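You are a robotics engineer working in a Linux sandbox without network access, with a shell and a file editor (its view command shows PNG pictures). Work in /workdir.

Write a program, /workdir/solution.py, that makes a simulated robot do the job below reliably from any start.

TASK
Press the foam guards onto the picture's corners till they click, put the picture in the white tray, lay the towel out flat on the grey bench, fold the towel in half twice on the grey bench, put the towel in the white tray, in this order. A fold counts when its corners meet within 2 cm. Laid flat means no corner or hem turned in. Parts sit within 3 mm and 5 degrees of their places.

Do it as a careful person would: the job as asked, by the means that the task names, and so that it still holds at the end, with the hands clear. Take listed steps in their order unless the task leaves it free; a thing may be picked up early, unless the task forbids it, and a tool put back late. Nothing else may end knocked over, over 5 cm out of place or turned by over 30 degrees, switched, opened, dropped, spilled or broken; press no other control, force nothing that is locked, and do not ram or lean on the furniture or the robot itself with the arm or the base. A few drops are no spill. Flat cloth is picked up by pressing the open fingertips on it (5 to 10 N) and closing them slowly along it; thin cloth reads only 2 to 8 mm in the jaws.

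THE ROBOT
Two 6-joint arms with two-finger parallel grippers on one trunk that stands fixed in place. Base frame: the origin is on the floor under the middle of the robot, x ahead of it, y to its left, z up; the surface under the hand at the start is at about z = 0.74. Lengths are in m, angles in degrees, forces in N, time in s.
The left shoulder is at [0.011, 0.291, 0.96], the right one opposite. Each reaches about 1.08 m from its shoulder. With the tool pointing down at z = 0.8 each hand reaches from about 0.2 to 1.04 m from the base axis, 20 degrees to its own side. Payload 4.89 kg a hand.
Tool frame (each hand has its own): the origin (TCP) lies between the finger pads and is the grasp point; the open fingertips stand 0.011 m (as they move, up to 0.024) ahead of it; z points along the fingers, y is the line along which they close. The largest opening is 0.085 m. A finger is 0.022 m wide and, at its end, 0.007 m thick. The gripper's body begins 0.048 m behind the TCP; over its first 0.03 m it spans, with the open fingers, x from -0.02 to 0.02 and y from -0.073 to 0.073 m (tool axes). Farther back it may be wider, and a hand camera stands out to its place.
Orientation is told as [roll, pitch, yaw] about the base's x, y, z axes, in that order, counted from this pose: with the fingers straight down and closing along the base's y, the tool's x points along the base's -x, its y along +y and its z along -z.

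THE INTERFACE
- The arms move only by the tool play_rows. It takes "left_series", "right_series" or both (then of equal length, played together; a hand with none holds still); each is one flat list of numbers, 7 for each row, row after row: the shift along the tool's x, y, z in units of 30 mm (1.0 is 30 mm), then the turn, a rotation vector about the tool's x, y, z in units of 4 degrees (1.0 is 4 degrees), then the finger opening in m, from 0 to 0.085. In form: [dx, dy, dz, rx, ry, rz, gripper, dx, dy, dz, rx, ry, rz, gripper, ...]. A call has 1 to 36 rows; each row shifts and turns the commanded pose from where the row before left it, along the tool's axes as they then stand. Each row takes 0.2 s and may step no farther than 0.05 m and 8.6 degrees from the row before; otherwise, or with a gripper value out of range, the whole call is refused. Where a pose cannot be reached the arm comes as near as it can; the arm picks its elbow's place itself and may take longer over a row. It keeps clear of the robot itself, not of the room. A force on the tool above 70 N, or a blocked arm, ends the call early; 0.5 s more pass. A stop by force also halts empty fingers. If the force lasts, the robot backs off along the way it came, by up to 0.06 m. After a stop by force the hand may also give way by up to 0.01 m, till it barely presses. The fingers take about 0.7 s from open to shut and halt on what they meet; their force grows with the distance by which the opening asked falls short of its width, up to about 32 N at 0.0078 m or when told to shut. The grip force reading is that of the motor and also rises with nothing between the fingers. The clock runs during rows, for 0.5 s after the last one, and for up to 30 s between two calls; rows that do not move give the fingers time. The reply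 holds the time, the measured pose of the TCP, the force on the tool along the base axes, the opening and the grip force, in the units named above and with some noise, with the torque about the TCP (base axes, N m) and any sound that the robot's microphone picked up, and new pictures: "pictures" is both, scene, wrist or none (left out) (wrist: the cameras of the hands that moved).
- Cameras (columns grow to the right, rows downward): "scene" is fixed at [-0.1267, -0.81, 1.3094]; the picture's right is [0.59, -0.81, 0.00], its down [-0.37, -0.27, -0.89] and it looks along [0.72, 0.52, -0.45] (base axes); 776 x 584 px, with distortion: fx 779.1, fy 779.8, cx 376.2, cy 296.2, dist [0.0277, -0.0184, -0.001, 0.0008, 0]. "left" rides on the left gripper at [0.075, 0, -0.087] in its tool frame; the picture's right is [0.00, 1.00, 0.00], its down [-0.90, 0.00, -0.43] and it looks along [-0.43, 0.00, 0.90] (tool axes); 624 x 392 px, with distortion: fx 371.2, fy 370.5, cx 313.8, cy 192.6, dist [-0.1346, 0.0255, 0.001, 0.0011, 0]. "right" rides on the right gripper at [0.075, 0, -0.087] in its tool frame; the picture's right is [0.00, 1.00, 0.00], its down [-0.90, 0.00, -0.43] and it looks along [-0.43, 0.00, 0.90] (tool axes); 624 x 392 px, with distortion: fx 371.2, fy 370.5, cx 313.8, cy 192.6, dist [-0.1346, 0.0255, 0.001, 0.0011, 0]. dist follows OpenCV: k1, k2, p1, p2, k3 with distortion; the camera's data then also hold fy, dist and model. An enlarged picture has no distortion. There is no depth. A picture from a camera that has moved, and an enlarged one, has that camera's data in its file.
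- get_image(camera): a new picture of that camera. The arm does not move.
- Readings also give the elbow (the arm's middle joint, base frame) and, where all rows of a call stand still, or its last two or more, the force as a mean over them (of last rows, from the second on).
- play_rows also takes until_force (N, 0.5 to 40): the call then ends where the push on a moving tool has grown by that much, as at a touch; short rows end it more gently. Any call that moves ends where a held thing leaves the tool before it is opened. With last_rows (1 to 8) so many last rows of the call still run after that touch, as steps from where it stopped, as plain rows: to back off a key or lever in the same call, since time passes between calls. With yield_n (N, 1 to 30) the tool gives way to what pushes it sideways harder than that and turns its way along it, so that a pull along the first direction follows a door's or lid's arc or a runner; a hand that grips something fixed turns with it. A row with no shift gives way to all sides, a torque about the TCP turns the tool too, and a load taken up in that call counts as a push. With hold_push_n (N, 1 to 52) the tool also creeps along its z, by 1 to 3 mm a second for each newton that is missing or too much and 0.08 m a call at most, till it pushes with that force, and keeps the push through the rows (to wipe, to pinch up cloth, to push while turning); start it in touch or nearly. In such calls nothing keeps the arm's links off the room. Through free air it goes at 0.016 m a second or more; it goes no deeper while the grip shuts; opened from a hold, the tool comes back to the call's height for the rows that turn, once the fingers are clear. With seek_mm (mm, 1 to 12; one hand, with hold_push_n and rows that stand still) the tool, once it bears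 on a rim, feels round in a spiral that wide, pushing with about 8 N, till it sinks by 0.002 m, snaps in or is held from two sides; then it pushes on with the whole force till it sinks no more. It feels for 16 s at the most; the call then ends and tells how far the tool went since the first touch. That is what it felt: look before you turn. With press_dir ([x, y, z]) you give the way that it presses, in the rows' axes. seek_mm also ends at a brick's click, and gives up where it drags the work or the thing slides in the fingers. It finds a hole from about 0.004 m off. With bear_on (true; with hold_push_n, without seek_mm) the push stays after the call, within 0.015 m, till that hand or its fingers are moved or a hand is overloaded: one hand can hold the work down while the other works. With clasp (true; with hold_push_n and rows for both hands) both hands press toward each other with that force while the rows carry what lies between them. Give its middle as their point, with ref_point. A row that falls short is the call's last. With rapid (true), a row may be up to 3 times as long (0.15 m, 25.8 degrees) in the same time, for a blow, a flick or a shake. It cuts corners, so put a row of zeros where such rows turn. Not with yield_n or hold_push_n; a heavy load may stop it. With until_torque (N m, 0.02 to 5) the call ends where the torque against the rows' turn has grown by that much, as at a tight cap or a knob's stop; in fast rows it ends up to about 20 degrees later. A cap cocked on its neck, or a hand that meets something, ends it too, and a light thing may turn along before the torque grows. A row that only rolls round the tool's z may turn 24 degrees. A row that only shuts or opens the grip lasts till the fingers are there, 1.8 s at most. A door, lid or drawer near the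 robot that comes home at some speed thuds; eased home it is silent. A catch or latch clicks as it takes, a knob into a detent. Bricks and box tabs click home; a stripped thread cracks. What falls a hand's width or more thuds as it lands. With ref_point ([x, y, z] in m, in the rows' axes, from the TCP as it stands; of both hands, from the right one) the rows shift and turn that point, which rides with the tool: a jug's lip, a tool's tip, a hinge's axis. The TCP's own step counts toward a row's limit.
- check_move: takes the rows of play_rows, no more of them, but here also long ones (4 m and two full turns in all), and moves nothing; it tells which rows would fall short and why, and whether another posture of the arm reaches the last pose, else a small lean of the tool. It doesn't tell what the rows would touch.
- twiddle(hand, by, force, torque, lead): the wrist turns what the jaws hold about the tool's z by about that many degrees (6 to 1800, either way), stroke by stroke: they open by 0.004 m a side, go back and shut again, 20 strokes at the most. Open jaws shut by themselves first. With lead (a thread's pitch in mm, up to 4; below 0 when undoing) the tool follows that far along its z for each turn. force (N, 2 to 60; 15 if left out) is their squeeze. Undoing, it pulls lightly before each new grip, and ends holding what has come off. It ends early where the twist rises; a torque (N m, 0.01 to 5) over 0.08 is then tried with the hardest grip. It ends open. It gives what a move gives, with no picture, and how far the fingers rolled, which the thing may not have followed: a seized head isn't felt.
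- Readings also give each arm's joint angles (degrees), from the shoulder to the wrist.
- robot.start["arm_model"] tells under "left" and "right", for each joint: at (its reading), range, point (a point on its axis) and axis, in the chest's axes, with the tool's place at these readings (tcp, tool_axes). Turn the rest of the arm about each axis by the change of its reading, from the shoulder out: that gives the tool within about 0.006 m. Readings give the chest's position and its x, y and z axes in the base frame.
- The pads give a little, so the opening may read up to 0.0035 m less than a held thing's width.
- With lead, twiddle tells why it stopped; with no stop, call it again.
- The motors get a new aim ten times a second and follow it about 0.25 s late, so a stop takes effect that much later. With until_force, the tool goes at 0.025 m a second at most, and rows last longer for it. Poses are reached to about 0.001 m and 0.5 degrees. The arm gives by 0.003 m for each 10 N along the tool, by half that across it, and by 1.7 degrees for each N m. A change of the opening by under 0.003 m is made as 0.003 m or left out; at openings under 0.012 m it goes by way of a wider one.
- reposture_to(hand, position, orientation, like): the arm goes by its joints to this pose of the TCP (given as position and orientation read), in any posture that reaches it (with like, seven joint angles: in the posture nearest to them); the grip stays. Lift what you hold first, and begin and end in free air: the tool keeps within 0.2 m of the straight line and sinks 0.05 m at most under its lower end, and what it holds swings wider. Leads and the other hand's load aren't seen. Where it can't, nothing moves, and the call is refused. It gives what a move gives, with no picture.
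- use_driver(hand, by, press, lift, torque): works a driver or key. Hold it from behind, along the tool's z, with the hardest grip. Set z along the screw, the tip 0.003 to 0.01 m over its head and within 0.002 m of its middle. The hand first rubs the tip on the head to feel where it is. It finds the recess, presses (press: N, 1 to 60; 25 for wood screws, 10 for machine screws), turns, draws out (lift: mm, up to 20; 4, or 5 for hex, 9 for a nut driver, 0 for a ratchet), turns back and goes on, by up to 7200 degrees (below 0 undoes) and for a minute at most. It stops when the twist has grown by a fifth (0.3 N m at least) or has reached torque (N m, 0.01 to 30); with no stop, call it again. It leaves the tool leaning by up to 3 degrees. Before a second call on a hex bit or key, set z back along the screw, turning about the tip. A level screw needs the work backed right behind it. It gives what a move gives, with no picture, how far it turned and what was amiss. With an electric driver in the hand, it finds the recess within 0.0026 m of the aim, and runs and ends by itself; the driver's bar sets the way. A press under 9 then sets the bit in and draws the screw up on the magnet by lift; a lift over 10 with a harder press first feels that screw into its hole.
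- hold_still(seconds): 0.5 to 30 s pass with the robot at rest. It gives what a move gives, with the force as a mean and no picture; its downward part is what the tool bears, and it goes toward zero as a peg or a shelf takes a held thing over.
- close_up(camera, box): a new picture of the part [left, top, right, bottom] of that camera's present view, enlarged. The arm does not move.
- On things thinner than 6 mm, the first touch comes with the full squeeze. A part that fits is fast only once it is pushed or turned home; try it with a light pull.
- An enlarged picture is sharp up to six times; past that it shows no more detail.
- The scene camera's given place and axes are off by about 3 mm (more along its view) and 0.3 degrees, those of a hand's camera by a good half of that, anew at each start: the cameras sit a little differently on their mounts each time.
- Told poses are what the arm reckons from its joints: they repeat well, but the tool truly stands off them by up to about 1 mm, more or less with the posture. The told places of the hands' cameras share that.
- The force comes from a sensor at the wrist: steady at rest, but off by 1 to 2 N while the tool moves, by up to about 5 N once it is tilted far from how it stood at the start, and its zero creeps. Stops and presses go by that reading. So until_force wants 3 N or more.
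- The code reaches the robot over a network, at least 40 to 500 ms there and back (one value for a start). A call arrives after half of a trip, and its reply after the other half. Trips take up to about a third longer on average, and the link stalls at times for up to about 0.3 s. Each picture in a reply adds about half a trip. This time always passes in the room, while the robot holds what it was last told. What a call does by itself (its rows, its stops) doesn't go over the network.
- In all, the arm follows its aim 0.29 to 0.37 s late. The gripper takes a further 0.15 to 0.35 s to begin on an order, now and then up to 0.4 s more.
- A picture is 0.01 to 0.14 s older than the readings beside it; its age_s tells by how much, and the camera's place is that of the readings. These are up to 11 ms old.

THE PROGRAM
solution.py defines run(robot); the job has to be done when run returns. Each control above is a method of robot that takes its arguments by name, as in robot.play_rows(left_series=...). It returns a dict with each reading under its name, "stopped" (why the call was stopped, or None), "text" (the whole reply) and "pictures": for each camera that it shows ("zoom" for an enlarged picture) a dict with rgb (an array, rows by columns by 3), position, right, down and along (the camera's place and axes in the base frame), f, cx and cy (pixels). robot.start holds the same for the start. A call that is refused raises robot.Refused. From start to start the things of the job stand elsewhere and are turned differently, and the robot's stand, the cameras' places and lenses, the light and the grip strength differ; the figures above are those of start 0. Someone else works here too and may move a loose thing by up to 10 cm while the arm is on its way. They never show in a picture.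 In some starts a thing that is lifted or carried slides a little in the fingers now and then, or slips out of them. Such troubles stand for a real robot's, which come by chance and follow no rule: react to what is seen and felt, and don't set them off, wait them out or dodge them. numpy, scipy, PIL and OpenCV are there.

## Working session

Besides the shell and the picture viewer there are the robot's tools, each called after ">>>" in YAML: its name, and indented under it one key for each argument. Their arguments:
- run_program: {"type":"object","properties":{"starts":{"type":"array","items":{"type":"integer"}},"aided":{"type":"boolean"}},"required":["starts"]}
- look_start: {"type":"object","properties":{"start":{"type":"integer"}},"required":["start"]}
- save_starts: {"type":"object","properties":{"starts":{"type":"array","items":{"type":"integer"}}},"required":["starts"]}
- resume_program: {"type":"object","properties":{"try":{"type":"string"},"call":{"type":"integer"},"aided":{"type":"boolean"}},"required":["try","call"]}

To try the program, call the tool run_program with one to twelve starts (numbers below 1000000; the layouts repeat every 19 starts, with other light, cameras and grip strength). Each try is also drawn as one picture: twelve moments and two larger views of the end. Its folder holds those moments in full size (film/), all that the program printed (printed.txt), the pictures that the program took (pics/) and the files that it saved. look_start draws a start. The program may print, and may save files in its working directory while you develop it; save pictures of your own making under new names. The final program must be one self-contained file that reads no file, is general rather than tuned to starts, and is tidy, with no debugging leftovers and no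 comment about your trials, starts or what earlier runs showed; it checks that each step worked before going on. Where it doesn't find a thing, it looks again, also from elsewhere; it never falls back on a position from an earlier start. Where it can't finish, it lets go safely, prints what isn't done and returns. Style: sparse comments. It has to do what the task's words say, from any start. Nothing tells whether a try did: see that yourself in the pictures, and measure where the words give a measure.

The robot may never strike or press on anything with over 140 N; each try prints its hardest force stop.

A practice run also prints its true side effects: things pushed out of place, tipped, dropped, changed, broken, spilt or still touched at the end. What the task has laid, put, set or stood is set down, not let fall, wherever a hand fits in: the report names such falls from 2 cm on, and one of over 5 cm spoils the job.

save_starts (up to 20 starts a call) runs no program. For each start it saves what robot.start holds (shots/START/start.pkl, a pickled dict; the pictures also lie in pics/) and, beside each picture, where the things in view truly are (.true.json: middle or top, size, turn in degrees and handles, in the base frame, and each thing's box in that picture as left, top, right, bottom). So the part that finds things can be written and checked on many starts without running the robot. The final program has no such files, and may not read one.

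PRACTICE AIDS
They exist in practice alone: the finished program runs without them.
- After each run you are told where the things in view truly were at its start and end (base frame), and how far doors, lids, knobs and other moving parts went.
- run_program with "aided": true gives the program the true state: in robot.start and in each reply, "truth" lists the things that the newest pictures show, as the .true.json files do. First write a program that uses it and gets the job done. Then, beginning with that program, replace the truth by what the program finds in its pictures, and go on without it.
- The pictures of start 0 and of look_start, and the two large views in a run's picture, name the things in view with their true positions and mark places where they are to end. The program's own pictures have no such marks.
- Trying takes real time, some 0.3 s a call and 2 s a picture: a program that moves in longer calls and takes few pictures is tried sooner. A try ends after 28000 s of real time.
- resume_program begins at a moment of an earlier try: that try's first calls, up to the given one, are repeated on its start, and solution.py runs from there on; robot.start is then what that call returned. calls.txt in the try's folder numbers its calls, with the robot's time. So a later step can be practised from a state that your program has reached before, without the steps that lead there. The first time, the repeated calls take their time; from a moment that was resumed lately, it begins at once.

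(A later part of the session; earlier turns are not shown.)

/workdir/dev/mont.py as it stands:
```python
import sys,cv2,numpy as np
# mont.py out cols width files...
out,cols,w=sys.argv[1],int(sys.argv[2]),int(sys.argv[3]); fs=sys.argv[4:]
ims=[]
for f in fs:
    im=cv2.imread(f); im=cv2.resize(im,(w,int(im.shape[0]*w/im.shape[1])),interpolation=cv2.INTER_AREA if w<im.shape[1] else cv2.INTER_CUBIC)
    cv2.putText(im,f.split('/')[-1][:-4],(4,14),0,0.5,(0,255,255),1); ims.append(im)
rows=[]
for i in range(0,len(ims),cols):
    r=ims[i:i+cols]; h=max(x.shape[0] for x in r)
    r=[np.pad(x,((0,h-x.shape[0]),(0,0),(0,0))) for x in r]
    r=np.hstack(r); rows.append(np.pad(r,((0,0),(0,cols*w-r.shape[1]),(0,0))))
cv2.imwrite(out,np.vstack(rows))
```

>>> run_program:
  starts: [9,28,47,66,85,104,123,142,161,180,199,218]
  aided: true

```text
start 9: the program ran to its end; ended at 105 s after 42 calls; force stops 0; side effects: none; picture: runs/009_start9/film.png
truly, at the start (base frame, m): corner guard middle [0.774, 0.004, 0.763], turned 96.0 degrees; corner guard middle [0.699, -0.004, 0.763], turned 96.0 degrees; corner guard middle [0.764, 0.103, 0.763], turned 96.0 degrees; corner guard middle [0.688, 0.095, 0.763], turned 96.0 degrees; picture middle [0.566, 0.032, 0.764], turned 96.0 degrees; white tray top [0.516, -0.661, 0.744], turned -94.0 degrees; towel middle [0.536, -0.218, 0.761], its own corners [[0.495, -0.244, 0.743], [0.578, -0.324, 0.743], [0.561, -0.082, 0.743], [0.383, -0.206, 0.743]], 29% lying open; grey bench top [0.72, -0.32, 0.74], turned -90.0 degrees; picture board middle [0.644, 0.04, 0.749], turned 96.0 degrees; white tray middle [0.516, -0.661, 0.767], turned -94.0 degrees
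truly, at the end (base frame, m): corner guard middle [0.621, -0.03, 0.772], turned 96.0 degrees; corner guard middle [0.607, 0.102, 0.773], turned -174.0 degrees; corner guard middle [0.514, 0.092, 0.773], turned -84.0 degrees; corner guard middle [0.52, -0.048, 0.781], turned 6.0 degrees; picture middle [0.567, 0.031, 0.764], turned 96.0 degrees; white tray top [0.516, -0.661, 0.744], turned -94.0 degrees; towel middle [0.536, -0.218, 0.761], its own corners [[0.495, -0.244, 0.743], [0.578, -0.324, 0.743], [0.562, -0.083, 0.743], [0.383, -0.206, 0.743]], 29% lying open; grey bench top [0.72, -0.32, 0.74], turned -90.0 degrees; picture board middle [0.645, 0.04, 0.749], turned 96.0 degrees; white tray middle [0.516, -0.661, 0.767], turned -94.0 degrees

start 28: the program ran to its end; ended at 118 s after 42 calls; force stops 0; side effects: none; picture: runs/009_start28/film.png
truly, at the start (base frame, m): corner guard middle [0.774, 0.004, 0.763], turned 96.0 degrees; corner guard middle [0.699, -0.004, 0.763], turned 96.0 degrees; corner guard middle [0.764, 0.104, 0.763], turned 96.0 degrees; corner guard middle [0.688, 0.096, 0.763], turned 96.0 degrees; picture middle [0.566, 0.032, 0.764], turned 96.0 degrees; white tray top [0.516, -0.66, 0.744], turned -94.0 degrees; towel middle [0.536, -0.218, 0.761], its own corners [[0.495, -0.244, 0.743], [0.578, -0.324, 0.743], [0.562, -0.082, 0.743], [0.383, -0.206, 0.743]], 29% lying open; grey bench top [0.72, -0.32, 0.74], turned -90.0 degrees; picture board middle [0.644, 0.04, 0.749], turned 96.0 degrees; white tray middle [0.516, -0.66, 0.767], turned -94.0 degrees
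truly, at the end (base frame, m): corner guard middle [0.621, -0.029, 0.773], turned 96.0 degrees; corner guard middle [0.604, 0.101, 0.783], turned -175.0 degrees; corner guard middle [0.504, 0.096, 0.781], turned -84.0 degrees; corner guard middle [0.519, -0.044, 0.782], turned 1.0 degrees; picture middle [0.567, 0.032, 0.764], turned 96.0 degrees; white tray top [0.516, -0.66, 0.744], turned -94.0 degrees; towel middle [0.536, -0.218, 0.761], its own corners [[0.495, -0.244, 0.743], [0.578, -0.324, 0.743], [0.562, -0.082, 0.743], [0.383, -0.206, 0.743]], 29% lying open; grey bench top [0.72, -0.32, 0.74], turned -90.0 degrees; picture board middle [0.645, 0.04, 0.749], turned 96.0 degrees; white tray middle [0.516, -0.66, 0.767], turned -94.0 degrees

start 47: the program ran to its end; ended at 154 s after 42 calls; force stops 0; side effects: none; picture: runs/009_start47/film.png
truly, at the start (base frame, m): corner guard middle [0.774, 0.004, 0.763], turned 96.0 degrees; corner guard middle [0.699, -0.004, 0.763], turned 96.0 degrees; corner guard middle [0.764, 0.103, 0.763], turned 96.0 degrees; corner guard middle [0.688, 0.095, 0.763], turned 96.0 degrees; picture middle [0.566, 0.032, 0.764], turned 96.0 degrees; white tray top [0.516, -0.661, 0.744], turned -94.0 degrees; towel middle [0.536, -0.218, 0.761], its own corners [[0.495, -0.244, 0.743], [0.578, -0.324, 0.743], [0.561, -0.082, 0.743], [0.383, -0.206, 0.743]], 29% lying open; grey bench top [0.72, -0.32, 0.74], turned -90.0 degrees; picture board middle [0.644, 0.04, 0.749], turned 96.0 degrees; white tray middle [0.516, -0.661, 0.767], turned -94.0 degrees
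truly, at the end (base frame, m): corner guard middle [0.617, -0.029, 0.773], turned 96.0 degrees; corner guard middle [0.604, 0.099, 0.778], turned -174.0 degrees; corner guard middle [0.514, 0.094, 0.778], turned -84.0 degrees; corner guard middle [0.525, -0.051, 0.781], turned 9.0 degrees; picture middle [0.564, 0.032, 0.764], turned 96.0 degrees; white tray top [0.516, -0.661, 0.744], turned -94.0 degrees; towel middle [0.536, -0.218, 0.761], its own corners [[0.495, -0.244, 0.743], [0.578, -0.324, 0.743], [0.561, -0.082, 0.743], [0.383, -0.206, 0.743]], 29% lying open; grey bench top [0.72, -0.32, 0.74], turned -90.0 degrees; picture board middle [0.642, 0.04, 0.749], turned 96.0 degrees; white tray middle [0.516, -0.661, 0.767], turned -94.0 degrees

start 66: the program ran to its end; ended at 153 s after 42 calls; force stops 1, the hardest at 70 N; side effects: none; picture: runs/009_start66/film.png
truly, at the start (base frame, m): corner guard middle [0.774, 0.004, 0.763], turned 96.0 degrees; corner guard middle [0.699, -0.004, 0.763], turned 96.0 degrees; corner guard middle [0.764, 0.104, 0.763], turned 96.0 degrees; corner guard middle [0.688, 0.096, 0.763], turned 96.0 degrees; picture middle [0.566, 0.032, 0.764], turned 96.0 degrees; white tray top [0.516, -0.66, 0.744], turned -94.0 degrees; towel middle [0.536, -0.218, 0.761], its own corners [[0.495, -0.244, 0.743], [0.578, -0.324, 0.743], [0.562, -0.082, 0.743], [0.383, -0.206, 0.743]], 29% lying open; grey bench top [0.72, -0.32, 0.74], turned -90.0 degrees; picture board middle [0.644, 0.04, 0.749], turned 96.0 degrees; white tray middle [0.516, -0.66, 0.767], turned -94.0 degrees
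truly, at the end (base frame, m): corner guard middle [0.621, -0.03, 0.772], turned 96.0 degrees; corner guard middle [0.606, 0.103, 0.773], turned -173.0 degrees; corner guard middle [0.504, 0.093, 0.781], turned -84.0 degrees; corner guard middle [0.527, -0.054, 0.781], turned 8.0 degrees; picture middle [0.567, 0.032, 0.764], turned 96.0 degrees; white tray top [0.516, -0.66, 0.744], turned -94.0 degrees; towel middle [0.536, -0.218, 0.761], its own corners [[0.495, -0.244, 0.743], [0.578, -0.324, 0.743], [0.562, -0.082, 0.743], [0.383, -0.206, 0.743]], 29% lying open; grey bench top [0.72, -0.32, 0.74], turned -90.0 degrees; picture board middle [0.644, 0.04, 0.749], turned 96.0 degrees; white tray middle [0.516, -0.66, 0.767], turned -94.0 degrees

start 85: the program ran to its end; ended at 162 s after 42 calls; force stops 0; side effects: none; picture: runs/009_start85/film.png
truly, at the start (base frame, m): corner guard middle [0.774, 0.004, 0.763], turned 96.0 degrees; corner guard middle [0.699, -0.004, 0.763], turned 96.0 degrees; corner guard middle [0.764, 0.103, 0.763], turned 96.0 degrees; corner guard middle [0.688, 0.095, 0.763], turned 96.0 degrees; picture middle [0.566, 0.032, 0.764], turned 96.0 degrees; white tray top [0.516, -0.661, 0.744], turned -94.0 degrees; towel middle [0.536, -0.218, 0.761], its own corners [[0.495, -0.244, 0.743], [0.578, -0.324, 0.743], [0.561, -0.082, 0.743], [0.383, -0.206, 0.743]], 29% lying open; grey bench top [0.72, -0.32, 0.74], turned -90.0 degrees; picture board middle [0.644, 0.04, 0.749], turned 96.0 degrees; white tray middle [0.516, -0.661, 0.767], turned -94.0 degrees
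truly, at the end (base frame, m): corner guard middle [0.62, -0.031, 0.772], turned 96.0 degrees; corner guard middle [0.615, 0.102, 0.781], turned -174.0 degrees; corner guard middle [0.504, 0.092, 0.781], turned -84.0 degrees; corner guard middle [0.527, -0.108, 0.761], turned 13.0 degrees; picture middle [0.567, 0.031, 0.764], turned 96.0 degrees; white tray top [0.516, -0.661, 0.744], turned -94.0 degrees; towel middle [0.536, -0.218, 0.761], its own corners [[0.495, -0.244, 0.743], [0.578, -0.324, 0.743], [0.562, -0.082, 0.743], [0.383, -0.206, 0.743]], 29% lying open; grey bench top [0.72, -0.32, 0.74], turned -90.0 degrees; picture board middle [0.645, 0.04, 0.749], turned 96.0 degrees; white tray middle [0.516, -0.661, 0.767], turned -94.0 degrees

start 104: the program ran to its end; ended at 114 s after 43 calls; force stops 0; side effects: none; picture: runs/009_start104/film.png
truly, at the start (base frame, m): corner guard middle [0.774, 0.004, 0.763], turned 96.0 degrees; corner guard middle [0.699, -0.004, 0.763], turned 96.0 degrees; corner guard middle [0.764, 0.104, 0.763], turned 96.0 degrees; corner guard middle [0.688, 0.096, 0.763], turned 96.0 degrees; picture middle [0.566, 0.032, 0.764], turned 96.0 degrees; white tray top [0.516, -0.66, 0.744], turned -94.0 degrees; towel middle [0.536, -0.218, 0.761], its own corners [[0.495, -0.244, 0.743], [0.578, -0.324, 0.743], [0.562, -0.082, 0.743], [0.383, -0.206, 0.743]], 29% lying open; grey bench top [0.72, -0.32, 0.74], turned -90.0 degrees; picture board middle [0.644, 0.04, 0.749], turned 96.0 degrees; white tray middle [0.516, -0.66, 0.767], turned -94.0 degrees
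truly, at the end (base frame, m): corner guard middle [0.767, 0.019, 0.763], turned 94.0 degrees; corner guard middle [0.6, 0.101, 0.778], turned -173.0 degrees; corner guard middle [0.503, 0.091, 0.781], turned -80.0 degrees; corner guard middle [0.523, -0.05, 0.781], turned 6.0 degrees; picture middle [0.567, 0.031, 0.764], turned 96.0 degrees; white tray top [0.516, -0.66, 0.744], turned -94.0 degrees; towel middle [0.536, -0.218, 0.761], its own corners [[0.495, -0.244, 0.743], [0.578, -0.324, 0.743], [0.562, -0.082, 0.743], [0.383, -0.206, 0.743]], 29% lying open; picture board middle [0.644, 0.04, 0.749], turned 96.0 degrees; white tray middle [0.516, -0.66, 0.767], turned -94.0 degrees

start 123: the program ran to its end; ended at 107 s after 42 calls; force stops 0; side effects: none; picture: runs/009_start123/film.png
truly, at the start (base frame, m): corner guard middle [0.774, 0.004, 0.763], turned 96.0 degrees; corner guard middle [0.699, -0.004, 0.763], turned 96.0 degrees; corner guard middle [0.764, 0.103, 0.763], turned 96.0 degrees; corner guard middle [0.688, 0.095, 0.763], turned 96.0 degrees; picture middle [0.566, 0.032, 0.764], turned 96.0 degrees; white tray top [0.516, -0.661, 0.744], turned -94.0 degrees; towel middle [0.536, -0.218, 0.761], its own corners [[0.495, -0.244, 0.743], [0.578, -0.324, 0.743], [0.561, -0.082, 0.743], [0.383, -0.206, 0.743]], 29% lying open; grey bench top [0.72, -0.32, 0.74], turned -90.0 degrees; picture board middle [0.644, 0.04, 0.749], turned 96.0 degrees; white tray middle [0.516, -0.661, 0.767], turned -94.0 degrees
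truly, at the end (base frame, m): corner guard middle [0.62, -0.031, 0.773], turned 96.0 degrees; corner guard middle [0.607, 0.102, 0.773], turned -174.0 degrees; corner guard middle [0.514, 0.093, 0.773], turned -84.0 degrees; corner guard middle [0.522, -0.046, 0.782], turned 1.0 degrees; picture middle [0.567, 0.031, 0.764], turned 96.0 degrees; white tray top [0.516, -0.661, 0.744], turned -94.0 degrees; towel middle [0.536, -0.218, 0.761], its own corners [[0.495, -0.244, 0.743], [0.578, -0.324, 0.743], [0.562, -0.082, 0.743], [0.383, -0.206, 0.743]], 29% lying open; grey bench top [0.72, -0.32, 0.74], turned -90.0 degrees; picture board middle [0.644, 0.04, 0.749], turned 96.0 degrees; white tray middle [0.516, -0.661, 0.767], turned -94.0 degrees

start 142: the program ran to its end; ended at 105 s after 42 calls; force stops 0; side effects: none; picture: runs/009_start142/film.png
truly, at the start (base frame, m): corner guard middle [0.774, 0.004, 0.763], turned 96.0 degrees; corner guard middle [0.699, -0.004, 0.763], turned 96.0 degrees; corner guard middle [0.764, 0.104, 0.763], turned 96.0 degrees; corner guard middle [0.688, 0.096, 0.763], turned 96.0 degrees; picture middle [0.566, 0.032, 0.764], turned 96.0 degrees; white tray top [0.516, -0.66, 0.744], turned -94.0 degrees; towel middle [0.536, -0.218, 0.761], its own corners [[0.495, -0.244, 0.743], [0.578, -0.324, 0.743], [0.562, -0.082, 0.743], [0.383, -0.206, 0.743]], 29% lying open; grey bench top [0.72, -0.32, 0.74], turned -90.0 degrees; picture board middle [0.644, 0.04, 0.749], turned 96.0 degrees; white tray middle [0.516, -0.66, 0.767], turned -94.0 degrees
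truly, at the end (base frame, m): corner guard middle [0.62, -0.03, 0.773], turned 96.0 degrees; corner guard middle [0.61, 0.101, 0.783], turned -174.0 degrees; corner guard middle [0.504, 0.094, 0.781], turned -84.0 degrees; corner guard middle [0.529, -0.053, 0.781], turned 5.0 degrees; picture middle [0.567, 0.032, 0.764], turned 96.0 degrees; white tray top [0.516, -0.66, 0.744], turned -94.0 degrees; towel middle [0.536, -0.218, 0.761], its own corners [[0.495, -0.244, 0.743], [0.578, -0.324, 0.743], [0.562, -0.082, 0.743], [0.383, -0.206, 0.743]], 29% lying open; grey bench top [0.72, -0.32, 0.74], turned -90.0 degrees; picture board middle [0.645, 0.04, 0.749], turned 96.0 degrees; white tray middle [0.516, -0.66, 0.767], turned -94.0 degrees

start 161: the program ran to its end; ended at 156 s after 42 calls; force stops 0; side effects: none; picture: runs/009_start161/film.png
truly, at the start (base frame, m): corner guard middle [0.774, 0.004, 0.763], turned 96.0 degrees; corner guard middle [0.699, -0.004, 0.763], turned 96.0 degrees; corner guard middle [0.764, 0.104, 0.763], turned 96.0 degrees; corner guard middle [0.688, 0.096, 0.763], turned 96.0 degrees; picture middle [0.566, 0.032, 0.764], turned 96.0 degrees; white tray top [0.516, -0.66, 0.744], turned -94.0 degrees; towel middle [0.536, -0.218, 0.761], its own corners [[0.495, -0.244, 0.743], [0.578, -0.324, 0.743], [0.562, -0.082, 0.743], [0.383, -0.206, 0.743]], 29% lying open; grey bench top [0.72, -0.32, 0.74], turned -90.0 degrees; picture board middle [0.644, 0.04, 0.749], turned 96.0 degrees; white tray middle [0.516, -0.66, 0.767], turned -94.0 degrees
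truly, at the end (base frame, m): corner guard middle [0.62, -0.031, 0.773], turned 96.0 degrees; corner guard middle [0.606, 0.102, 0.773], turned -174.0 degrees; corner guard middle [0.517, 0.092, 0.778], turned -84.0 degrees; corner guard middle [0.528, -0.056, 0.781], turned 1.0 degrees; picture middle [0.567, 0.031, 0.764], turned 96.0 degrees; white tray top [0.516, -0.66, 0.744], turned -94.0 degrees; towel middle [0.536, -0.218, 0.761], its own corners [[0.495, -0.244, 0.743], [0.578, -0.324, 0.743], [0.562, -0.082, 0.743], [0.383, -0.206, 0.743]], 29% lying open; grey bench top [0.72, -0.32, 0.74], turned -90.0 degrees; picture board middle [0.644, 0.04, 0.749], turned 96.0 degrees; white tray middle [0.516, -0.66, 0.767], turned -94.0 degrees

start 180: the program ran to its end; ended at 146 s after 42 calls; force stops 1, the hardest at 70 N; side effects: none; picture: runs/009_start180/film.png
truly, at the start (base frame, m): corner guard middle [0.774, 0.004, 0.763], turned 96.0 degrees; corner guard middle [0.699, -0.004, 0.763], turned 96.0 degrees; corner guard middle [0.764, 0.103, 0.763], turned 96.0 degrees; corner guard middle [0.688, 0.095, 0.763], turned 96.0 degrees; picture middle [0.566, 0.032, 0.764], turned 96.0 degrees; white tray top [0.516, -0.661, 0.744], turned -94.0 degrees; towel middle [0.536, -0.218, 0.761], its own corners [[0.495, -0.244, 0.743], [0.578, -0.324, 0.743], [0.561, -0.082, 0.743], [0.383, -0.206, 0.743]], 29% lying open; grey bench top [0.72, -0.32, 0.74], turned -90.0 degrees; picture board middle [0.644, 0.04, 0.749], turned 96.0 degrees; white tray middle [0.516, -0.661, 0.767], turned -94.0 degrees
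truly, at the end (base frame, m): corner guard middle [0.62, -0.03, 0.773], turned 96.0 degrees; corner guard middle [0.606, 0.098, 0.778], turned -175.0 degrees; corner guard middle [0.503, 0.092, 0.781], turned -84.0 degrees; corner guard middle [0.528, -0.055, 0.781], turned 3.0 degrees; picture middle [0.566, 0.031, 0.764], turned 96.0 degrees; white tray top [0.516, -0.661, 0.744], turned -94.0 degrees; towel middle [0.536, -0.218, 0.761], its own corners [[0.495, -0.244, 0.743], [0.578, -0.324, 0.743], [0.562, -0.082, 0.743], [0.383, -0.206, 0.743]], 29% lying open; grey bench top [0.72, -0.32, 0.74], turned -90.0 degrees; picture board middle [0.644, 0.04, 0.749], turned 96.0 degrees; white tray middle [0.516, -0.661, 0.767], turned -94.0 degrees

start 199: the program ran to its end; ended at 149 s after 42 calls; force stops 0; side effects: none; picture: runs/009_start199/film.png
truly, at the start (base frame, m): corner guard middle [0.774, 0.004, 0.763], turned 96.0 degrees; corner guard middle [0.699, -0.004, 0.763], turned 96.0 degrees; corner guard middle [0.764, 0.103, 0.763], turned 96.0 degrees; corner guard middle [0.688, 0.095, 0.763], turned 96.0 degrees; picture middle [0.566, 0.032, 0.764], turned 96.0 degrees; white tray top [0.516, -0.661, 0.744], turned -94.0 degrees; towel middle [0.536, -0.218, 0.761], its own corners [[0.495, -0.244, 0.743], [0.578, -0.324, 0.743], [0.561, -0.082, 0.743], [0.383, -0.206, 0.743]], 29% lying open; grey bench top [0.72, -0.32, 0.74], turned -90.0 degrees; picture board middle [0.644, 0.04, 0.749], turned 96.0 degrees; white tray middle [0.516, -0.661, 0.767], turned -94.0 degrees
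truly, at the end (base frame, m): corner guard middle [0.62, -0.031, 0.773], turned 96.0 degrees; corner guard middle [0.616, 0.102, 0.781], turned -174.0 degrees; corner guard middle [0.515, 0.083, 0.778], turned -84.0 degrees; corner guard middle [0.528, -0.053, 0.781], turned 3.0 degrees; picture middle [0.567, 0.031, 0.764], turned 96.0 degrees; white tray top [0.516, -0.661, 0.744], turned -94.0 degrees; towel middle [0.536, -0.218, 0.761], its own corners [[0.495, -0.244, 0.743], [0.578, -0.324, 0.743], [0.562, -0.082, 0.743], [0.383, -0.206, 0.743]], 29% lying open; grey bench top [0.72, -0.32, 0.74], turned -90.0 degrees; picture board middle [0.645, 0.04, 0.749], turned 96.0 degrees; white tray middle [0.516, -0.661, 0.767], turned -94.0 degrees

start 218: the program ran to its end; ended at 109 s after 42 calls; force stops 0; side effects: none; picture: runs/009_start218/film.png
truly, at the start (base frame, m): corner guard middle [0.774, 0.004, 0.763], turned 96.0 degrees; corner guard middle [0.699, -0.004, 0.763], turned 96.0 degrees; corner guard middle [0.764, 0.104, 0.763], turned 96.0 degrees; corner guard middle [0.688, 0.096, 0.763], turned 96.0 degrees; picture middle [0.566, 0.032, 0.764], turned 96.0 degrees; white tray top [0.516, -0.66, 0.744], turned -94.0 degrees; towel middle [0.536, -0.218, 0.761], its own corners [[0.495, -0.244, 0.743], [0.578, -0.324, 0.743], [0.562, -0.082, 0.743], [0.383, -0.206, 0.743]], 29% lying open; grey bench top [0.72, -0.32, 0.74], turned -90.0 degrees; picture board middle [0.644, 0.04, 0.749], turned 96.0 degrees; white tray middle [0.516, -0.66, 0.767], turned -94.0 degrees
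truly, at the end (base frame, m): corner guard middle [0.622, -0.03, 0.773], turned 96.0 degrees; corner guard middle [0.607, 0.102, 0.773], turned -174.0 degrees; corner guard middle [0.505, 0.096, 0.781], turned -84.0 degrees; corner guard middle [0.525, -0.053, 0.781], turned 2.0 degrees; picture middle [0.568, 0.031, 0.764], turned 96.0 degrees; white tray top [0.516, -0.66, 0.744], turned -94.0 degrees; towel middle [0.536, -0.218, 0.761], its own corners [[0.495, -0.244, 0.743], [0.578, -0.324, 0.743], [0.562, -0.082, 0.743], [0.383, -0.206, 0.743]], 29% lying open; grey bench top [0.72, -0.32, 0.74], turned -90.0 degrees; picture board middle [0.645, 0.04, 0.749], turned 96.0 degrees; white tray middle [0.516, -0.66, 0.767], turned -94.0 degrees
```

```bash
cd /workdir; cut -c1-420 runs/009_start9/log.txt | grep -v "^{" | head -60; ls runs/009_start9/pics | head -50
```

```text
V 0 (48, 0, [(0, 0), (1, 0), (0, 1), (-1, -1)])
0 grip t 7.8 l [0.7785, 0.0049, 0.7881] [0.0, -0.1, 6.1] F [-0.1, 0.4, 3.2] gap 0.028 gf 36.3 
 over t 10.9 l [0.6235, -0.0282, 0.811] [0.1, 0.2, 6.1] F [-0.3, -0.3, 0.5] gap 0.0473 gf 38.6  [{'name': 'corner guard', 'centre': [0.619, -0.029, 0.788], 'size': [0.048, 0.048, 0.019], 'yaw': 96.0, 'tilt': 1, 'foot_top_z': [0.778, 0.798]}, {'name': 'corner guard', 'centre': [0.699, -0.004, 0.763], 'size': [0.048, 0.048, 0.019], 'yaw': 96.0, 'tilt': 0, 'foot_top_z': [0.754, 0.773]}, {'name': 'corner guard', 'centre'
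 touch -11.4 t 12.9 l [0.6242, -0.029, 0.7964] [0.1, 0.2, 6.1] F [0.4, -0.3, 2.8] gap 0.0476 gf 38.4 
 push [  0.2  -0.4 -13.2] t 15.3 l [0.6244, -0.0292, 0.7946] [0.3, 0.1, 6.1] F [-3.2, -1.0, 24.9] gap 0.0476 gf 38.9 heard: snap t: 15.3
 ERR1 (array([0.8, 0.3, 8. ]), 0.0, 0, [0.763, 0.782])
 touch2 t 21.0 l [0.6244, -0.0328, 0.8061] [-0.2, 0.2, 6.1] F [-0.6, 0.3, 1.6] gap 0.0 gf 31.4 stopped in row 3 (left hand): the force on the tool changed by as much as was asked; the commanded pose now lies on the row's line, as far along as the tool got
 press t 23.0 l [0.6246, -0.0329, 0.8059] [-0.2, 0.0, 6.2] F [-8.4, 5.7, 34.6] gap 0.0 gf 28.9 
 ERR2 (array([ 0.8, -0.7,  8. ]), 0.0, 0, [0.763, 0.782])
1 grip t 32.5 l [0.6989, -0.0099, 0.7769] [0.0, -0.1, -84.1] F [-3.1, -0.7, 14.5] gap 0.03 gf 28.1 
 over t 36.6 l [0.6094, 0.104, 0.7974] [0.2, -0.1, 5.8] F [-1.1, 0.9, 5.8] gap 0.0277 gf 35.2  [{'name': 'corner guard', 'centre': [0.62, -0.03, 0.772], 'size': [0.048, 0.048, 0.019], 'yaw': 96.0, 'tilt': 0, 'foot_top_z': [0.763, 0.782]}, {'name': 'corner guard', 'centre': [0.607, 0.104, 0.784], 'size': [0.048, 0.048, 0.019], 'yaw': -174.0, 'tilt': 1, 'foot_top_z': [0.774, 0.794]}, {'name': 'corner guard', 'centre': 
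 touch -10.3 t 37.9 l [0.6095, 0.1041, 0.7975] [0.4, 0.0, 5.8] F [0.8, 0.4, 1.7] gap 0.0277 gf 35.1 stopped in row 3 (left hand): the force on the tool changed by as much as was asked; the commanded pose now lies on the row's line, as far along as the tool got
 push [  0.2   0.1 -10.9] t 40.2 l [0.6095, 0.1035, 0.7969] [0.2, -0.1, 5.7] F [-5.8, 3.0, 24.3] gap 0.0277 gf 34.4  t: 40.2
 ERR1 (array([ 0.7,  0. , 10. ]), 1.0, 0, [0.764, 0.783])
 touch2 t 46.1 l [0.6095, 0.1088, 0.8071] [0.2, -0.1, 5.7] F [0.3, 0.2, 1.5] gap 0.0 gf 28.4 stopped in row 3 (left hand): the force on the tool changed by as much as was asked; the commanded pose now lies on the row's line, as far along as the tool got
 press t 48.1 l [0.6097, 0.1087, 0.8057] [0.2, -0.1, 5.7] F [-7.9, 3.9, 34.6] gap 0.0 gf 29.1 heard: snap
 ERR2 (array([0.7, 0. , 9. ]), 0.0, 0, [0.763, 0.782])
2 grip t 57.0 l [0.7642, 0.0971, 0.7773] [0.0, 0.0, 95.9] F [-2.7, 0.1, 11.9] gap 0.028 gf 38.7 
 over t 63.5 l [0.5133, 0.0982, 0.7977] [0.0, 0.0, -83.8] F [-0.2, 0.5, 2.0] gap 0.0277 gf 38.4  [{'name': 'corner guard', 'centre': [0.62, -0.03, 0.772], 'size': [0.048, 0.048, 0.019], 'yaw': 96.0, 'tilt': 0, 'foot_top_z': [0.763, 0.782]}, {'name': 'corner guard', 'centre': [0.606, 0.103, 0.772], 'size': [0.048, 0.048, 0.019], 'yaw': -174.0, 'tilt': 0, 'foot_top_z': [0.763, 0.782]}, {'name': 'corner guard', 'centre'
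 touch -10.1 t 64.7 l [0.5133, 0.0982, 0.7977] [-0.1, 0.0, -83.8] F [0.5, -0.4, 1.0] gap 0.0277 gf 38.8 stopped in row 2 (left hand): the force on the tool changed by as much as was asked; the commanded pose now lies on the row's line, as far along as the tool got
 push [  0.2  -0.6 -10.8] t 67.0 l [0.5135, 0.0978, 0.797] [0.0, 0.0, -83.8] F [-5.0, 2.7, 25.7] gap 0.0277 gf 39.1  t: 67.0
 ERR1 (array([ 3.2, -0.3, 14. ]), 0.0, 14, [0.763, 0.793])
 touch2 t 72.8 l [0.5072, 0.098, 0.8069] [0.0, 0.0, -83.9] F [0.5, 0.1, 1.9] gap 0.0 gf 28.6 stopped in row 3 (left hand): the force on the tool changed by as much as was asked; the commanded pose now lies on the row's line, as far along as the tool got
 press t 74.8 l [0.5074, 0.0978, 0.806] [0.3, 0.0, -83.9] F [-5.0, 3.7, 35.3] gap 0.0 gf 29.0 heard: snap
 ERR2 (array([ 1.2, -0.3,  9. ]), 0.0, 0, [0.763, 0.782])
3 grip t 83.6 l [0.693, 0.096, 0.7772] [0.1, 0.1, 6.0] F [-2.6, 3.1, 11.8] gap 0.028 gf 31.7 
 over t 88.4 l [0.5255, -0.0449, 0.7978] [-0.6, -0.1, -84.1] F [-0.1, 0.0, 0.5] gap 0.0473 gf 38.8  [{'name': 'corner guard', 'centre': [0.621, -0.03, 0.772], 'size': [0.048, 0.048, 0.019], 'yaw': 96.0, 'tilt': 0, 'foot_top_z': [0.763, 0.782]}, {'name': 'corner guard', 'centre': [0.607, 0.103, 0.773], 'size': [0.048, 0.048, 0.019], 'yaw': -174.0, 'tilt': 0, 'foot_top_z': [0.763, 0.782]}, {'name': 'corner guard', 'cen
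 touch -12.1 t 89.8 l [0.5254, -0.0447, 0.7957] [-0.6, -0.1, -84.1] F [-0.5, 0.6, 2.0] gap 0.0476 gf 39.0 stopped in row 3 (left hand): the force on the tool changed by as much as was asked; the commanded pose now lies on the row's line, as far along as the tool got
 push [ -1.   -0.  -13.1] t 92.2 l [0.5253, -0.0451, 0.7947] [0.4, -0.2, -83.9] F [-7.7, 2.6, 25.1] gap 0.0476 gf 38.2  t: 92.2
 ERR1 (array([  0.3, -10. ,  17. ]), 0.0, 39, [0.758, 0.803])
 touch2 t 97.7 l [0.5233, -0.0416, 0.8245] [-0.2, 0.7, -83.9] F [-0.8, 2.9, 7.8] gap 0.0 gf 31.0 stopped in row 2 (left hand): the force on the tool changed by as much as was asked; the commanded pose now lies on the row's line, as far along as the tool got
 press t 99.7 l [0.5242, -0.0435, 0.8165] [0.1, 0.0, -84.0] F [-1.2, 5.4, 25.1] gap 0.0 gf 30.8 
 ERR2 (array([-6.7, -9. , 17. ]), 0.0, 39, [0.758, 0.803])
[{'name': 'picture', 'centre': [0.567, 0.031, 0.764], 'size': [0.17, 0.13, 0.02], 'yaw': 96.0, 'tilt': 0, 'foot_top_z': [0.754, 0.774]}]
000_left.json
000_left.png
000_right.json
000_right.png
000_scene.json
000_scene.png
002_left.json
002_left.png
005_left.json
005_left.png
008_left.json
008_left.png
009_left.json
009_left.png
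014_left.json
014_left.png
016_left.json
016_left.png
019_left.json
019_left.png
022_left.json
022_left.png
023_left.json
023_left.png
028_left.json
028_left.png
030_left.json
030_left.png
033_left.json
033_left.png
036_left.json
036_left.png
037_left.json
037_left.png
042_left.json
042_left.png
044_left.json
044_left.png
047_left.json
047_left.png
050_left.json
050_left.png
051_left.json
051_left.png
056_left.json
056_left.png
058_left.json
058_left.png
058_scene.json
058_scene.png
```

```bash
cd /workdir; P=runs/009_start9/pics; python3 dev/mont.py pics/m.png 3 624 $P/002_left.png $P/005_left.png $P/008_left.png $P/009_left.png $P/016_left.png $P/019_left.png $P/022_left.png $P/047_left.png $P/058_left.png; for s in 9 28 47 66 85 104 123 142 161 180 199 218; do head -1 runs/009_start$s/log.txt; sed -n 3,10p runs/009_start$s/log.txt | cut -c1-330 | sed 's/\[{.*want/ /; s/stopped in.*//'; done
```

```text
V 0 (48, 0, [(0, 0), (1, 0), (0, 1), (-1, -1)])
0 grip t 7.8 l [0.7785, 0.0049, 0.7881] [0.0, -0.1, 6.1] F [-0.1, 0.4, 3.2] gap 0.028 gf 36.3 
 over t 10.9 l [0.6235, -0.0282, 0.811] [0.1, 0.2, 6.1] F [-0.3, -0.3, 0.5] gap 0.0473 gf 38.6  [{'name': 'corner guard', 'centre': [0.619, -0.029, 0.788], 'size': [0.048, 0.048, 0.019], 'yaw': 96.0, 'tilt': 1, 'foot_top_z': [0.778, 0.798]}, {'name': 'corner guard', 'centre': [0.699, -0.004, 0.763], 'size': [0.048, 0.048, 0.019]
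 touch -11.4 t 12.9 l [0.6242, -0.029, 0.7964] [0.1, 0.2, 6.1] F [0.4, -0.3, 2.8] gap 0.0476 gf 38.4 
 push [  0.2  -0.4 -13.2] t 15.3 l [0.6244, -0.0292, 0.7946] [0.3, 0.1, 6.1] F [-3.2, -1.0, 24.9] gap 0.0476 gf 38.9 heard: snap t: 15.3
 ERR1 (array([0.8, 0.3, 8. ]), 0.0, 0, [0.763, 0.782])
 touch2 t 21.0 l [0.6244, -0.0328, 0.8061] [-0.2, 0.2, 6.1] F [-0.6, 0.3, 1.6] gap 0.0 gf 31.4 
 press t 23.0 l [0.6246, -0.0329, 0.8059] [-0.2, 0.0, 6.2] F [-8.4, 5.7, 34.6] gap 0.0 gf 28.9 
 ERR2 (array([ 0.8, -0.7,  8. ]), 0.0, 0, [0.763, 0.782])
V 1 (48, 0, [(2, 0), (0, 2), (-2, 0), (0, -2)])
0 grip t 8.3 l [0.779, 0.004, 0.7881] [0.2, 0.0, 6.0] F [-0.4, -0.2, 0.2] gap 0.0276 gf 35.1 
 over t 11.8 l [0.6238, -0.0271, 0.8115] [-0.1, 0.2, 6.0] F [0.0, 0.0, 0.2] gap 0.0472 gf 39.8  [{'name': 'corner guard', 'centre': [0.619, -0.027, 0.789], 'size': [0.048, 0.048, 0.019], 'yaw': 96.0, 'tilt': 0, 'foot_top_z': [0.779, 0.798]}, {'name': 'corner guard', 'centre': [0.699, -0.004, 0.763], 'size': [0.048, 0.048, 0.019]
 touch -2.0 t 13.8 l [0.6238, -0.0273, 0.8058] [-0.1, 0.2, 6.0] F [0.0, 0.6, 1.0] gap 0.0476 gf 40.1 
 push [  0.3  -1.1 -13.4] t 16.5 l [0.6243, -0.0279, 0.7944] [0.1, -0.1, 6.1] F [-4.7, 0.5, 24.2] gap 0.0476 gf 40.3  t: 16.5
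 ERR1 (array([ 0.8,  1.3, 10. ]), 0.0, 0, [0.764, 0.783])
 touch2 t 23.0 l [0.6248, -0.0328, 0.8069] [0.1, -0.1, 6.1] F [-0.3, 0.5, 1.3] gap 0.0 gf 29.7 
 press t 25.2 l [0.6247, -0.0333, 0.8057] [0.0, -0.2, 6.2] F [-8.8, 5.6, 34.3] gap 0.0 gf 29.9 heard: snap
 ERR2 (array([0.8, 0.3, 9. ]), 0.0, 0, [0.763, 0.782])
V 2 (48, 1, [(0, 0), (1, 0), (0, 1), (-1, -1)])
0 grip t 8.0 l [0.7788, 0.0048, 0.7892] [0.2, -0.2, 5.9] F [0.1, 0.3, 2.9] gap 0.0289 gf 26.2 
 over t 11.2 l [0.6237, -0.0287, 0.8119] [-0.1, 0.0, 5.9] F [0.4, 0.2, 0.5] gap 0.0473 gf 26.8  [{'name': 'corner guard', 'centre': [0.619, -0.029, 0.788], 'size': [0.048, 0.048, 0.019], 'yaw': 96.0, 'tilt': 0, 'foot_top_z': [0.778, 0.798]}, {'name': 'corner guard', 'centre': [0.699, -0.004, 0.763], 'size': [0.048, 0.048, 0.019]
 touch -10.4 t 13.2 l [0.6243, -0.0292, 0.7974] [0.0, -0.1, 5.9] F [-0.2, -0.2, 4.3] gap 0.0476 gf 26.5 
 push [ -3.1   0.2 -11.6] t 21.1 l [0.6211, -0.0286, 0.7962] [-0.2, -0.6, 5.8] F [0.5, -1.0, 2.2] gap 0.0476 gf 26.7 the left tool went since the first touch: [-0.0032, 0.0008, -0.001] | heard: snap | 
 ERR1 (array([-2.2,  0.3,  9. ]), 0.0, 0, [0.763, 0.782])
 touch2 t 27.3 l [0.625, -0.0334, 0.8061] [-0.3, -0.7, 5.8] F [0.3, 0.1, 1.1] gap 0.0 gf 21.0 
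 press t 29.2 l [0.6253, -0.0336, 0.8058] [-0.4, -0.4, 5.8] F [-7.6, 6.1, 36.0] gap 0.0 gf 17.2 
 ERR2 (array([-2.2,  0.3,  9. ]), 0.0, 0, [0.763, 0.782])
V 3 (48, 1, [(2, 0), (0, 2), (-2, 0), (0, -2)])
0 grip t 7.5 l [0.779, 0.0039, 0.7883] [0.0, 0.0, 6.0] F [-0.1, 0.1, 0.5] gap 0.0304 gf 20.5 
 over t 10.9 l [0.6235, -0.0273, 0.8119] [0.1, 0.1, 5.9] F [0.2, -0.3, -0.3] gap 0.0477 gf 23.4  [{'name': 'corner guard', 'centre': [0.619, -0.028, 0.789], 'size': [0.048, 0.048, 0.019], 'yaw': 95.0, 'tilt': 0, 'foot_top_z': [0.779, 0.799]}, {'name': 'corner guard', 'centre': [0.699, -0.004, 0.763], 'size': [0.048, 0.048, 0.019
 touch -1.7 t 12.5 l [0.6237, -0.0273, 0.8061] [0.0, 0.1, 5.9] F [0.2, -0.2, 1.2] gap 0.0477 gf 23.7 
 push [  0.3  -2.1 -12.8] t 17.4 l [0.6243, -0.0289, 0.795] [0.2, -0.1, 6.0] F [0.6, -1.2, 3.3] gap 0.0477 gf 23.9 the left tool went since the first touch: [0.0004, -0.0016, -0.0107] | 
 ERR1 (array([0.8, 0.3, 8. ]), 0.0, 0, [0.763, 0.782])
 touch2 t 23.6 l [0.625, -0.0339, 0.8058] [0.1, -0.1, 6.0] F [0.2, -0.3, 1.2] gap 0.0 gf 18.5 
 press t 25.6 l [0.6252, -0.034, 0.8056] [0.1, -0.2, 6.0] F [-7.7, 5.5, 34.2] gap 0.0 gf 14.4 
 ERR2 (array([0.8, 0.3, 8. ]), 0.0, 0, [0.763, 0.782])
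V 4 (48, 1, [(2, 2), (-2, -2), (3, 0), (0, -3)])
0 grip t 8.3 l [0.7787, 0.0047, 0.7885] [-0.1, 0.1, 6.1] F [-0.2, -0.3, 3.3] gap 0.0284 gf 31.5 
 over t 11.7 l [0.6218, -0.0267, 0.8117] [0.0, 0.2, 6.1] F [-0.4, -0.6, 0.5] gap 0.0472 gf 33.2  [{'name': 'corner guard', 'centre': [0.617, -0.027, 0.789], 'size': [0.048, 0.048, 0.019], 'yaw': 96.0, 'tilt': 0, 'foot_top_z': [0.779, 0.798]}, {'name': 'corner guard', 'centre': [0.699, -0.004, 0.763], 'size': [0.048, 0.048, 0.019
 touch -1.5 t 13.6 l [0.6218, -0.0269, 0.8063] [0.0, 0.2, 6.1] F [-0.7, -0.7, 1.9] gap 0.0476 gf 33.1 
 push [  1.5  -3.1 -12.5] t 21.3 l [0.6235, -0.0301, 0.7953] [0.3, 0.0, 6.1] F [0.6, -0.9, 3.8] gap 0.0476 gf 33.2 the left tool went since the first touch: [0.0015, -0.0032, -0.0111] | 
 ERR1 (array([-0.2, -0.7,  8. ]), 0.0, 0, [0.763, 0.782])
 touch2 t 27.9 l [0.625, -0.0336, 0.8058] [0.2, -0.1, 6.1] F [-0.1, -0.6, 1.7] gap 0.0 gf 21.4 
 press t 30.1 l [0.6252, -0.0337, 0.8056] [0.1, -0.1, 6.1] F [-8.5, 5.5, 36.4] gap 0.0 gf 22.5 
 ERR2 (array([ 0.8, -1.7,  8. ]), 0.0, 0, [0.763, 0.782])
V 5 (48, 0, [(0, 0), (0, 0), (0, 0), (0, 0)])
0 grip t 7.3 l [0.7792, 0.0045, 0.7907] [0.0, 0.0, 6.0] F [-1.1, 0.4, 8.8] gap 0.0 gf 26.9 
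 over t 8.8 l [0.7488, -0.0023, 0.8439] [0.0, -0.1, 6.0] F [-0.5, 0.6, -0.7] gap 0.0 gf 27.0 
 touch -9.9 t 19.6 l [0.6224, -0.0295, 0.7979] [0.0, 0.0, 6.0] F [-0.2, -0.6, -0.6] gap 0.0 gf 26.5 
 push [ -1.8  -0.9 -11.1] t 22.0 l [0.6224, -0.0297, 0.7967] [0.0, -0.1, 6.0] F [-6.1, 3.8, 23.3] gap 0.0 gf 27.2  t: 22.0
 ERR1 (array([79.8, 25.3, -1. ]), 0.0, 0, [0.754, 0.773])
 touch2 t 29.1 l [0.6249, -0.0336, 0.7972] [-0.1, 0.0, 6.0] F [-0.1, -0.6, 1.2] gap 0.0 gf 27.7 
 press t 31.1 l [0.625, -0.0336, 0.7966] [-0.1, -0.1, 6.0] F [-8.9, 5.5, 36.1] gap 0.0 gf 26.7 
 ERR2 (array([79.8, 25.3, -1. ]), 0.0, 0, [0.754, 0.773])
V 6 (29, 0, [(0, 0), (1, 0), (0, 1), (-1, -1)])
0 grip t 7.0 l [0.7571, -0.0076, 0.7834] [-0.1, -0.1, 5.9] F [0.5, -0.8, 0.7] gap 0.0173 gf 33.8 
 over t 9.7 l [0.6019, -0.0405, 0.8071] [-0.1, -0.1, 5.9] F [-0.4, -0.3, 1.5] gap 0.0275 gf 34.0  [{'name': 'corner guard', 'centre': [0.617, -0.03, 0.789], 'size': [0.048, 0.048, 0.019], 'yaw': 96.0, 'tilt': 1, 'foot_top_z': [0.778, 0.799]}, {'name': 'corner guard', 'centre': [0.699, -0.004, 0.763], 'size': [0.048, 0.048, 0.019
 touch -2.1 t 11.5 l [0.602, -0.0409, 0.8012] [-0.1, -0.1, 5.9] F [0.1, -0.8, 1.6] gap 0.0289 gf 33.8 
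 push [  0.7  -0.6 -13.1] t 13.9 l [0.603, -0.0412, 0.7902] [-0.3, -0.2, 5.9] F [-1.3, 0.0, 23.8] gap 0.0289 gf 33.9  t: 13.9
 ERR1 (array([-0.2, -0.7, 10. ]), 0.0, 0, [0.764, 0.783])
 touch2 t 19.9 l [0.6238, -0.0333, 0.8071] [0.1, -0.2, 5.9] F [-0.7, 0.4, 2.2] gap 0.0 gf 19.6 
 press t 22.0 l [0.6239, -0.0332, 0.8056] [0.1, -0.2, 5.9] F [-8.3, 5.6, 35.9] gap 0.0 gf 23.7 heard: snap
 ERR2 (array([-0.2, -0.7,  9. ]), 0.0, 0, [0.763, 0.782])
V 7 (29, 0, [(2, 0), (0, 2), (-2, 0), (0, -2)])
0 grip t 6.3 l [0.7572, -0.0078, 0.783] [0.0, 0.1, 6.1] F [0.0, 0.2, 0.1] gap 0.0172 gf 31.6 
 over t 9.0 l [0.6019, -0.0392, 0.8073] [0.0, 0.1, 6.1] F [0.1, 0.4, 0.4] gap 0.0277 gf 32.4  [{'name': 'corner guard', 'centre': [0.617, -0.028, 0.789], 'size': [0.048, 0.048, 0.019], 'yaw': 96.0, 'tilt': 1, 'foot_top_z': [0.779, 0.798]}, {'name': 'corner guard', 'centre': [0.699, -0.004, 0.763], 'size': [0.048, 0.048, 0.019], 
 touch -1.5 t 10.8 l [0.6022, -0.0395, 0.8018] [-0.1, 0.0, 6.1] F [0.4, -1.2, 0.9] gap 0.0287 gf 32.1 
 push [  0.8  -1.  -13.1] t 13.3 l [0.6029, -0.0396, 0.7902] [-0.2, -0.1, 6.1] F [-1.7, 1.0, 21.7] gap 0.0287 gf 31.8  t: 13.3
 ERR1 (array([-0.2,  0.3, 10. ]), 0.0, 0, [0.764, 0.783])
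 touch2 t 19.2 l [0.6237, -0.033, 0.8071] [-0.1, 0.0, 6.1] F [-0.7, 0.3, 0.8] gap 0.0 gf 18.4 
 press t 21.3 l [0.6239, -0.0333, 0.8057] [-0.1, -0.1, 6.1] F [-8.9, 6.2, 36.1] gap 0.0 gf 21.6 heard: snap
 ERR2 (array([-0.2,  0.3,  9. ]), 0.0, 0, [0.763, 0.782])
V 8 (29, 1, [(0, 0), (1, 0), (0, 1), (-1, -1)])
0 grip t 7.1 l [0.7567, -0.0074, 0.7833] [0.0, -0.2, 6.1] F [0.1, -0.4, 0.1] gap 0.0168 gf 39.1 
 over t 9.8 l [0.6019, -0.0409, 0.8074] [0.1, 0.2, 6.1] F [0.0, 0.1, 0.0] gap 0.0275 gf 38.9  [{'name': 'corner guard', 'centre': [0.618, -0.029, 0.788], 'size': [0.048, 0.048, 0.019], 'yaw': 96.0, 'tilt': 1, 'foot_top_z': [0.778, 0.798]}, {'name': 'corner guard', 'centre': [0.699, -0.004, 0.763], 'size': [0.048, 0.048, 0.019], 
 touch -0.8 t 11.7 l [0.6017, -0.0409, 0.8025] [0.1, 0.1, 6.1] F [-0.5, -0.3, 2.1] gap 0.0288 gf 39.2 
 push [  0.5  -1.  -12.3] t 16.4 l [0.6028, -0.0416, 0.791] [0.1, -0.4, 6.1] F [-1.2, 0.1, 3.5] gap 0.0288 gf 38.9 the left tool went since the first touch: [0.0011, -0.0005, -0.0113] | heard: snap | 
 ERR1 (array([-0.2, -0.7,  9. ]), 0.0, 0, [0.763, 0.782])
 touch2 t 23.5 l [0.6249, -0.0336, 0.8062] [0.0, -0.6, 6.1] F [0.0, -0.2, 0.7] gap 0.0 gf 29.1 
 press t 25.7 l [0.6251, -0.0337, 0.806] [0.0, -0.4, 6.1] F [-7.6, 5.5, 33.7] gap 0.0 gf 28.4 
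 ERR2 (array([-0.2, -0.7,  9. ]), 0.0, 0, [0.763, 0.782])
V 9 (29, 1, [(2, 0), (0, 2), (-2, 0), (0, -2)])
0 grip t 6.5 l [0.7574, -0.0072, 0.7833] [-0.1, 0.2, 6.1] F [0.0, 0.2, 0.5] gap 0.0176 gf 30.6 
 over t 9.0 l [0.6017, -0.0389, 0.8068] [-0.1, 0.2, 6.1] F [0.3, 0.2, 0.2] gap 0.0276 gf 31.2  [{'name': 'corner guard', 'centre': [0.618, -0.028, 0.788], 'size': [0.048, 0.048, 0.019], 'yaw': 97.0, 'tilt': 0, 'foot_top_z': [0.778, 0.797]}, {'name': 'corner guard', 'centre': [0.699, -0.004, 0.763], 'size': [0.048, 0.048, 0.019],
 touch -1.1 t 10.4 l [0.6019, -0.039, 0.8022] [-0.1, 0.2, 6.1] F [0.2, 0.0, 1.5] gap 0.0292 gf 31.2 
 push [  0.7  -1.7 -12.1] t 15.9 l [0.6028, -0.0403, 0.7912] [0.1, -0.5, 6.0] F [0.8, 0.5, 3.9] gap 0.0292 gf 30.7 the left tool went since the first touch: [0.0008, -0.0013, -0.0109] | heard: snap | 
 ERR1 (array([-0.2,  0.3,  9. ]), 0.0, 0, [0.763, 0.782])
 touch2 t 21.8 l [0.6253, -0.0336, 0.8059] [0.2, -0.5, 6.0] F [0.5, 0.1, 1.2] gap 0.0 gf 17.9 
 press t 23.7 l [0.6255, -0.0338, 0.8056] [0.2, -0.3, 6.0] F [-7.2, 5.9, 36.3] gap 0.0 gf 21.3 
 ERR2 (array([-0.2, -0.7,  9. ]), 0.0, 0, [0.763, 0.782])
V 10 (29, 1, [(2, 2), (-2, -2), (3, 0), (0, -3)])
0 grip t 6.9 l [0.7574, -0.0077, 0.7834] [-0.1, 0.0, 5.9] F [-0.1, -0.3, 0.6] gap 0.0179 gf 25.8 
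 over t 9.5 l [0.5996, -0.0386, 0.8078] [-0.1, 0.0, 5.9] F [-0.3, -0.4, 0.4] gap 0.028 gf 26.4  [{'name': 'corner guard', 'centre': [0.617, -0.028, 0.789], 'size': [0.048, 0.048, 0.019], 'yaw': 96.0, 'tilt': 1, 'foot_top_z': [0.779, 0.799]}, {'name': 'corner guard', 'centre': [0.699, -0.004, 0.763], 'size': [0.048, 0.048, 0.019]
 touch -1.1 t 11.1 l [0.5998, -0.0388, 0.8022] [0.0, -0.4, 5.9] F [-0.1, -0.3, 1.0] gap 0.0291 gf 25.5 
 push [  1.5  -2.5 -12.6] t 17.5 l [0.6016, -0.0413, 0.7907] [0.2, -0.7, 6.0] F [0.0, -0.7, 2.8] gap 0.0288 gf 25.8 the left tool went since the first touch: [0.0019, -0.0023, -0.0111] | heard: snap | 
 ERR1 (array([-0.2, -0.7,  9. ]), 0.0, 0, [0.763, 0.782])
 touch2 t 23.5 l [0.6248, -0.0335, 0.8061] [0.0, -0.8, 6.0] F [0.2, -0.4, 1.5] gap 0.0 gf 16.0 
 press t 25.4 l [0.6251, -0.0336, 0.8058] [0.0, -0.5, 6.0] F [-7.5, 5.7, 34.3] gap 0.0 gf 15.9 
 ERR2 (array([-0.2, -0.7,  9. ]), 0.0, 0, [0.763, 0.782])
V 11 (29, 0, [(0, 0), (0, 0), (0, 0), (0, 0)])
0 grip t 7.2 l [0.7567, -0.0073, 0.7834] [-0.1, 0.1, 6.0] F [-1.4, 0.6, 1.3] gap 0.0176 gf 26.9 
 over t 9.9 l [0.6024, -0.0406, 0.807] [-0.1, 0.1, 6.0] F [0.4, 0.6, 1.0] gap 0.0275 gf 27.2  [{'name': 'corner guard', 'centre': [0.621, -0.03, 0.788], 'size': [0.048, 0.048, 0.019], 'yaw': 96.0, 'tilt': 1, 'foot_top_z': [0.778, 0.798]}, {'name': 'corner guard', 'centre': [0.699, -0.004, 0.763], 'size': [0.048, 0.048, 0.019], '
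 touch -2.0 t 11.7 l [0.6024, -0.0408, 0.8013] [0.0, 0.1, 6.0] F [-0.8, 0.7, 1.8] gap 0.0292 gf 26.5 
 push [  0.3  -0.1 -17.1] t 14.2 l [0.6026, -0.0407, 0.7862] [0.0, -0.2, 6.0] F [-7.0, 5.2, 24.2] gap 0.0288 gf 26.3 heard: snap t: 14.2
 ERR1 (array([ 1.8, -0.7,  9. ]), 0.0, 0, [0.763, 0.782])
 touch2 t 20.5 l [0.6239, -0.0336, 0.8058] [0.1, 0.0, 6.0] F [-0.4, 0.7, 1.8] gap 0.0 gf 15.0 
 press t 22.6 l [0.6241, -0.0338, 0.8057] [0.1, -0.1, 6.0] F [-8.4, 6.3, 34.3] gap 0.0 gf 16.9 
 ERR2 (array([ 1.8, -0.7,  9. ]), 0.0, 0, [0.763, 0.782])
```

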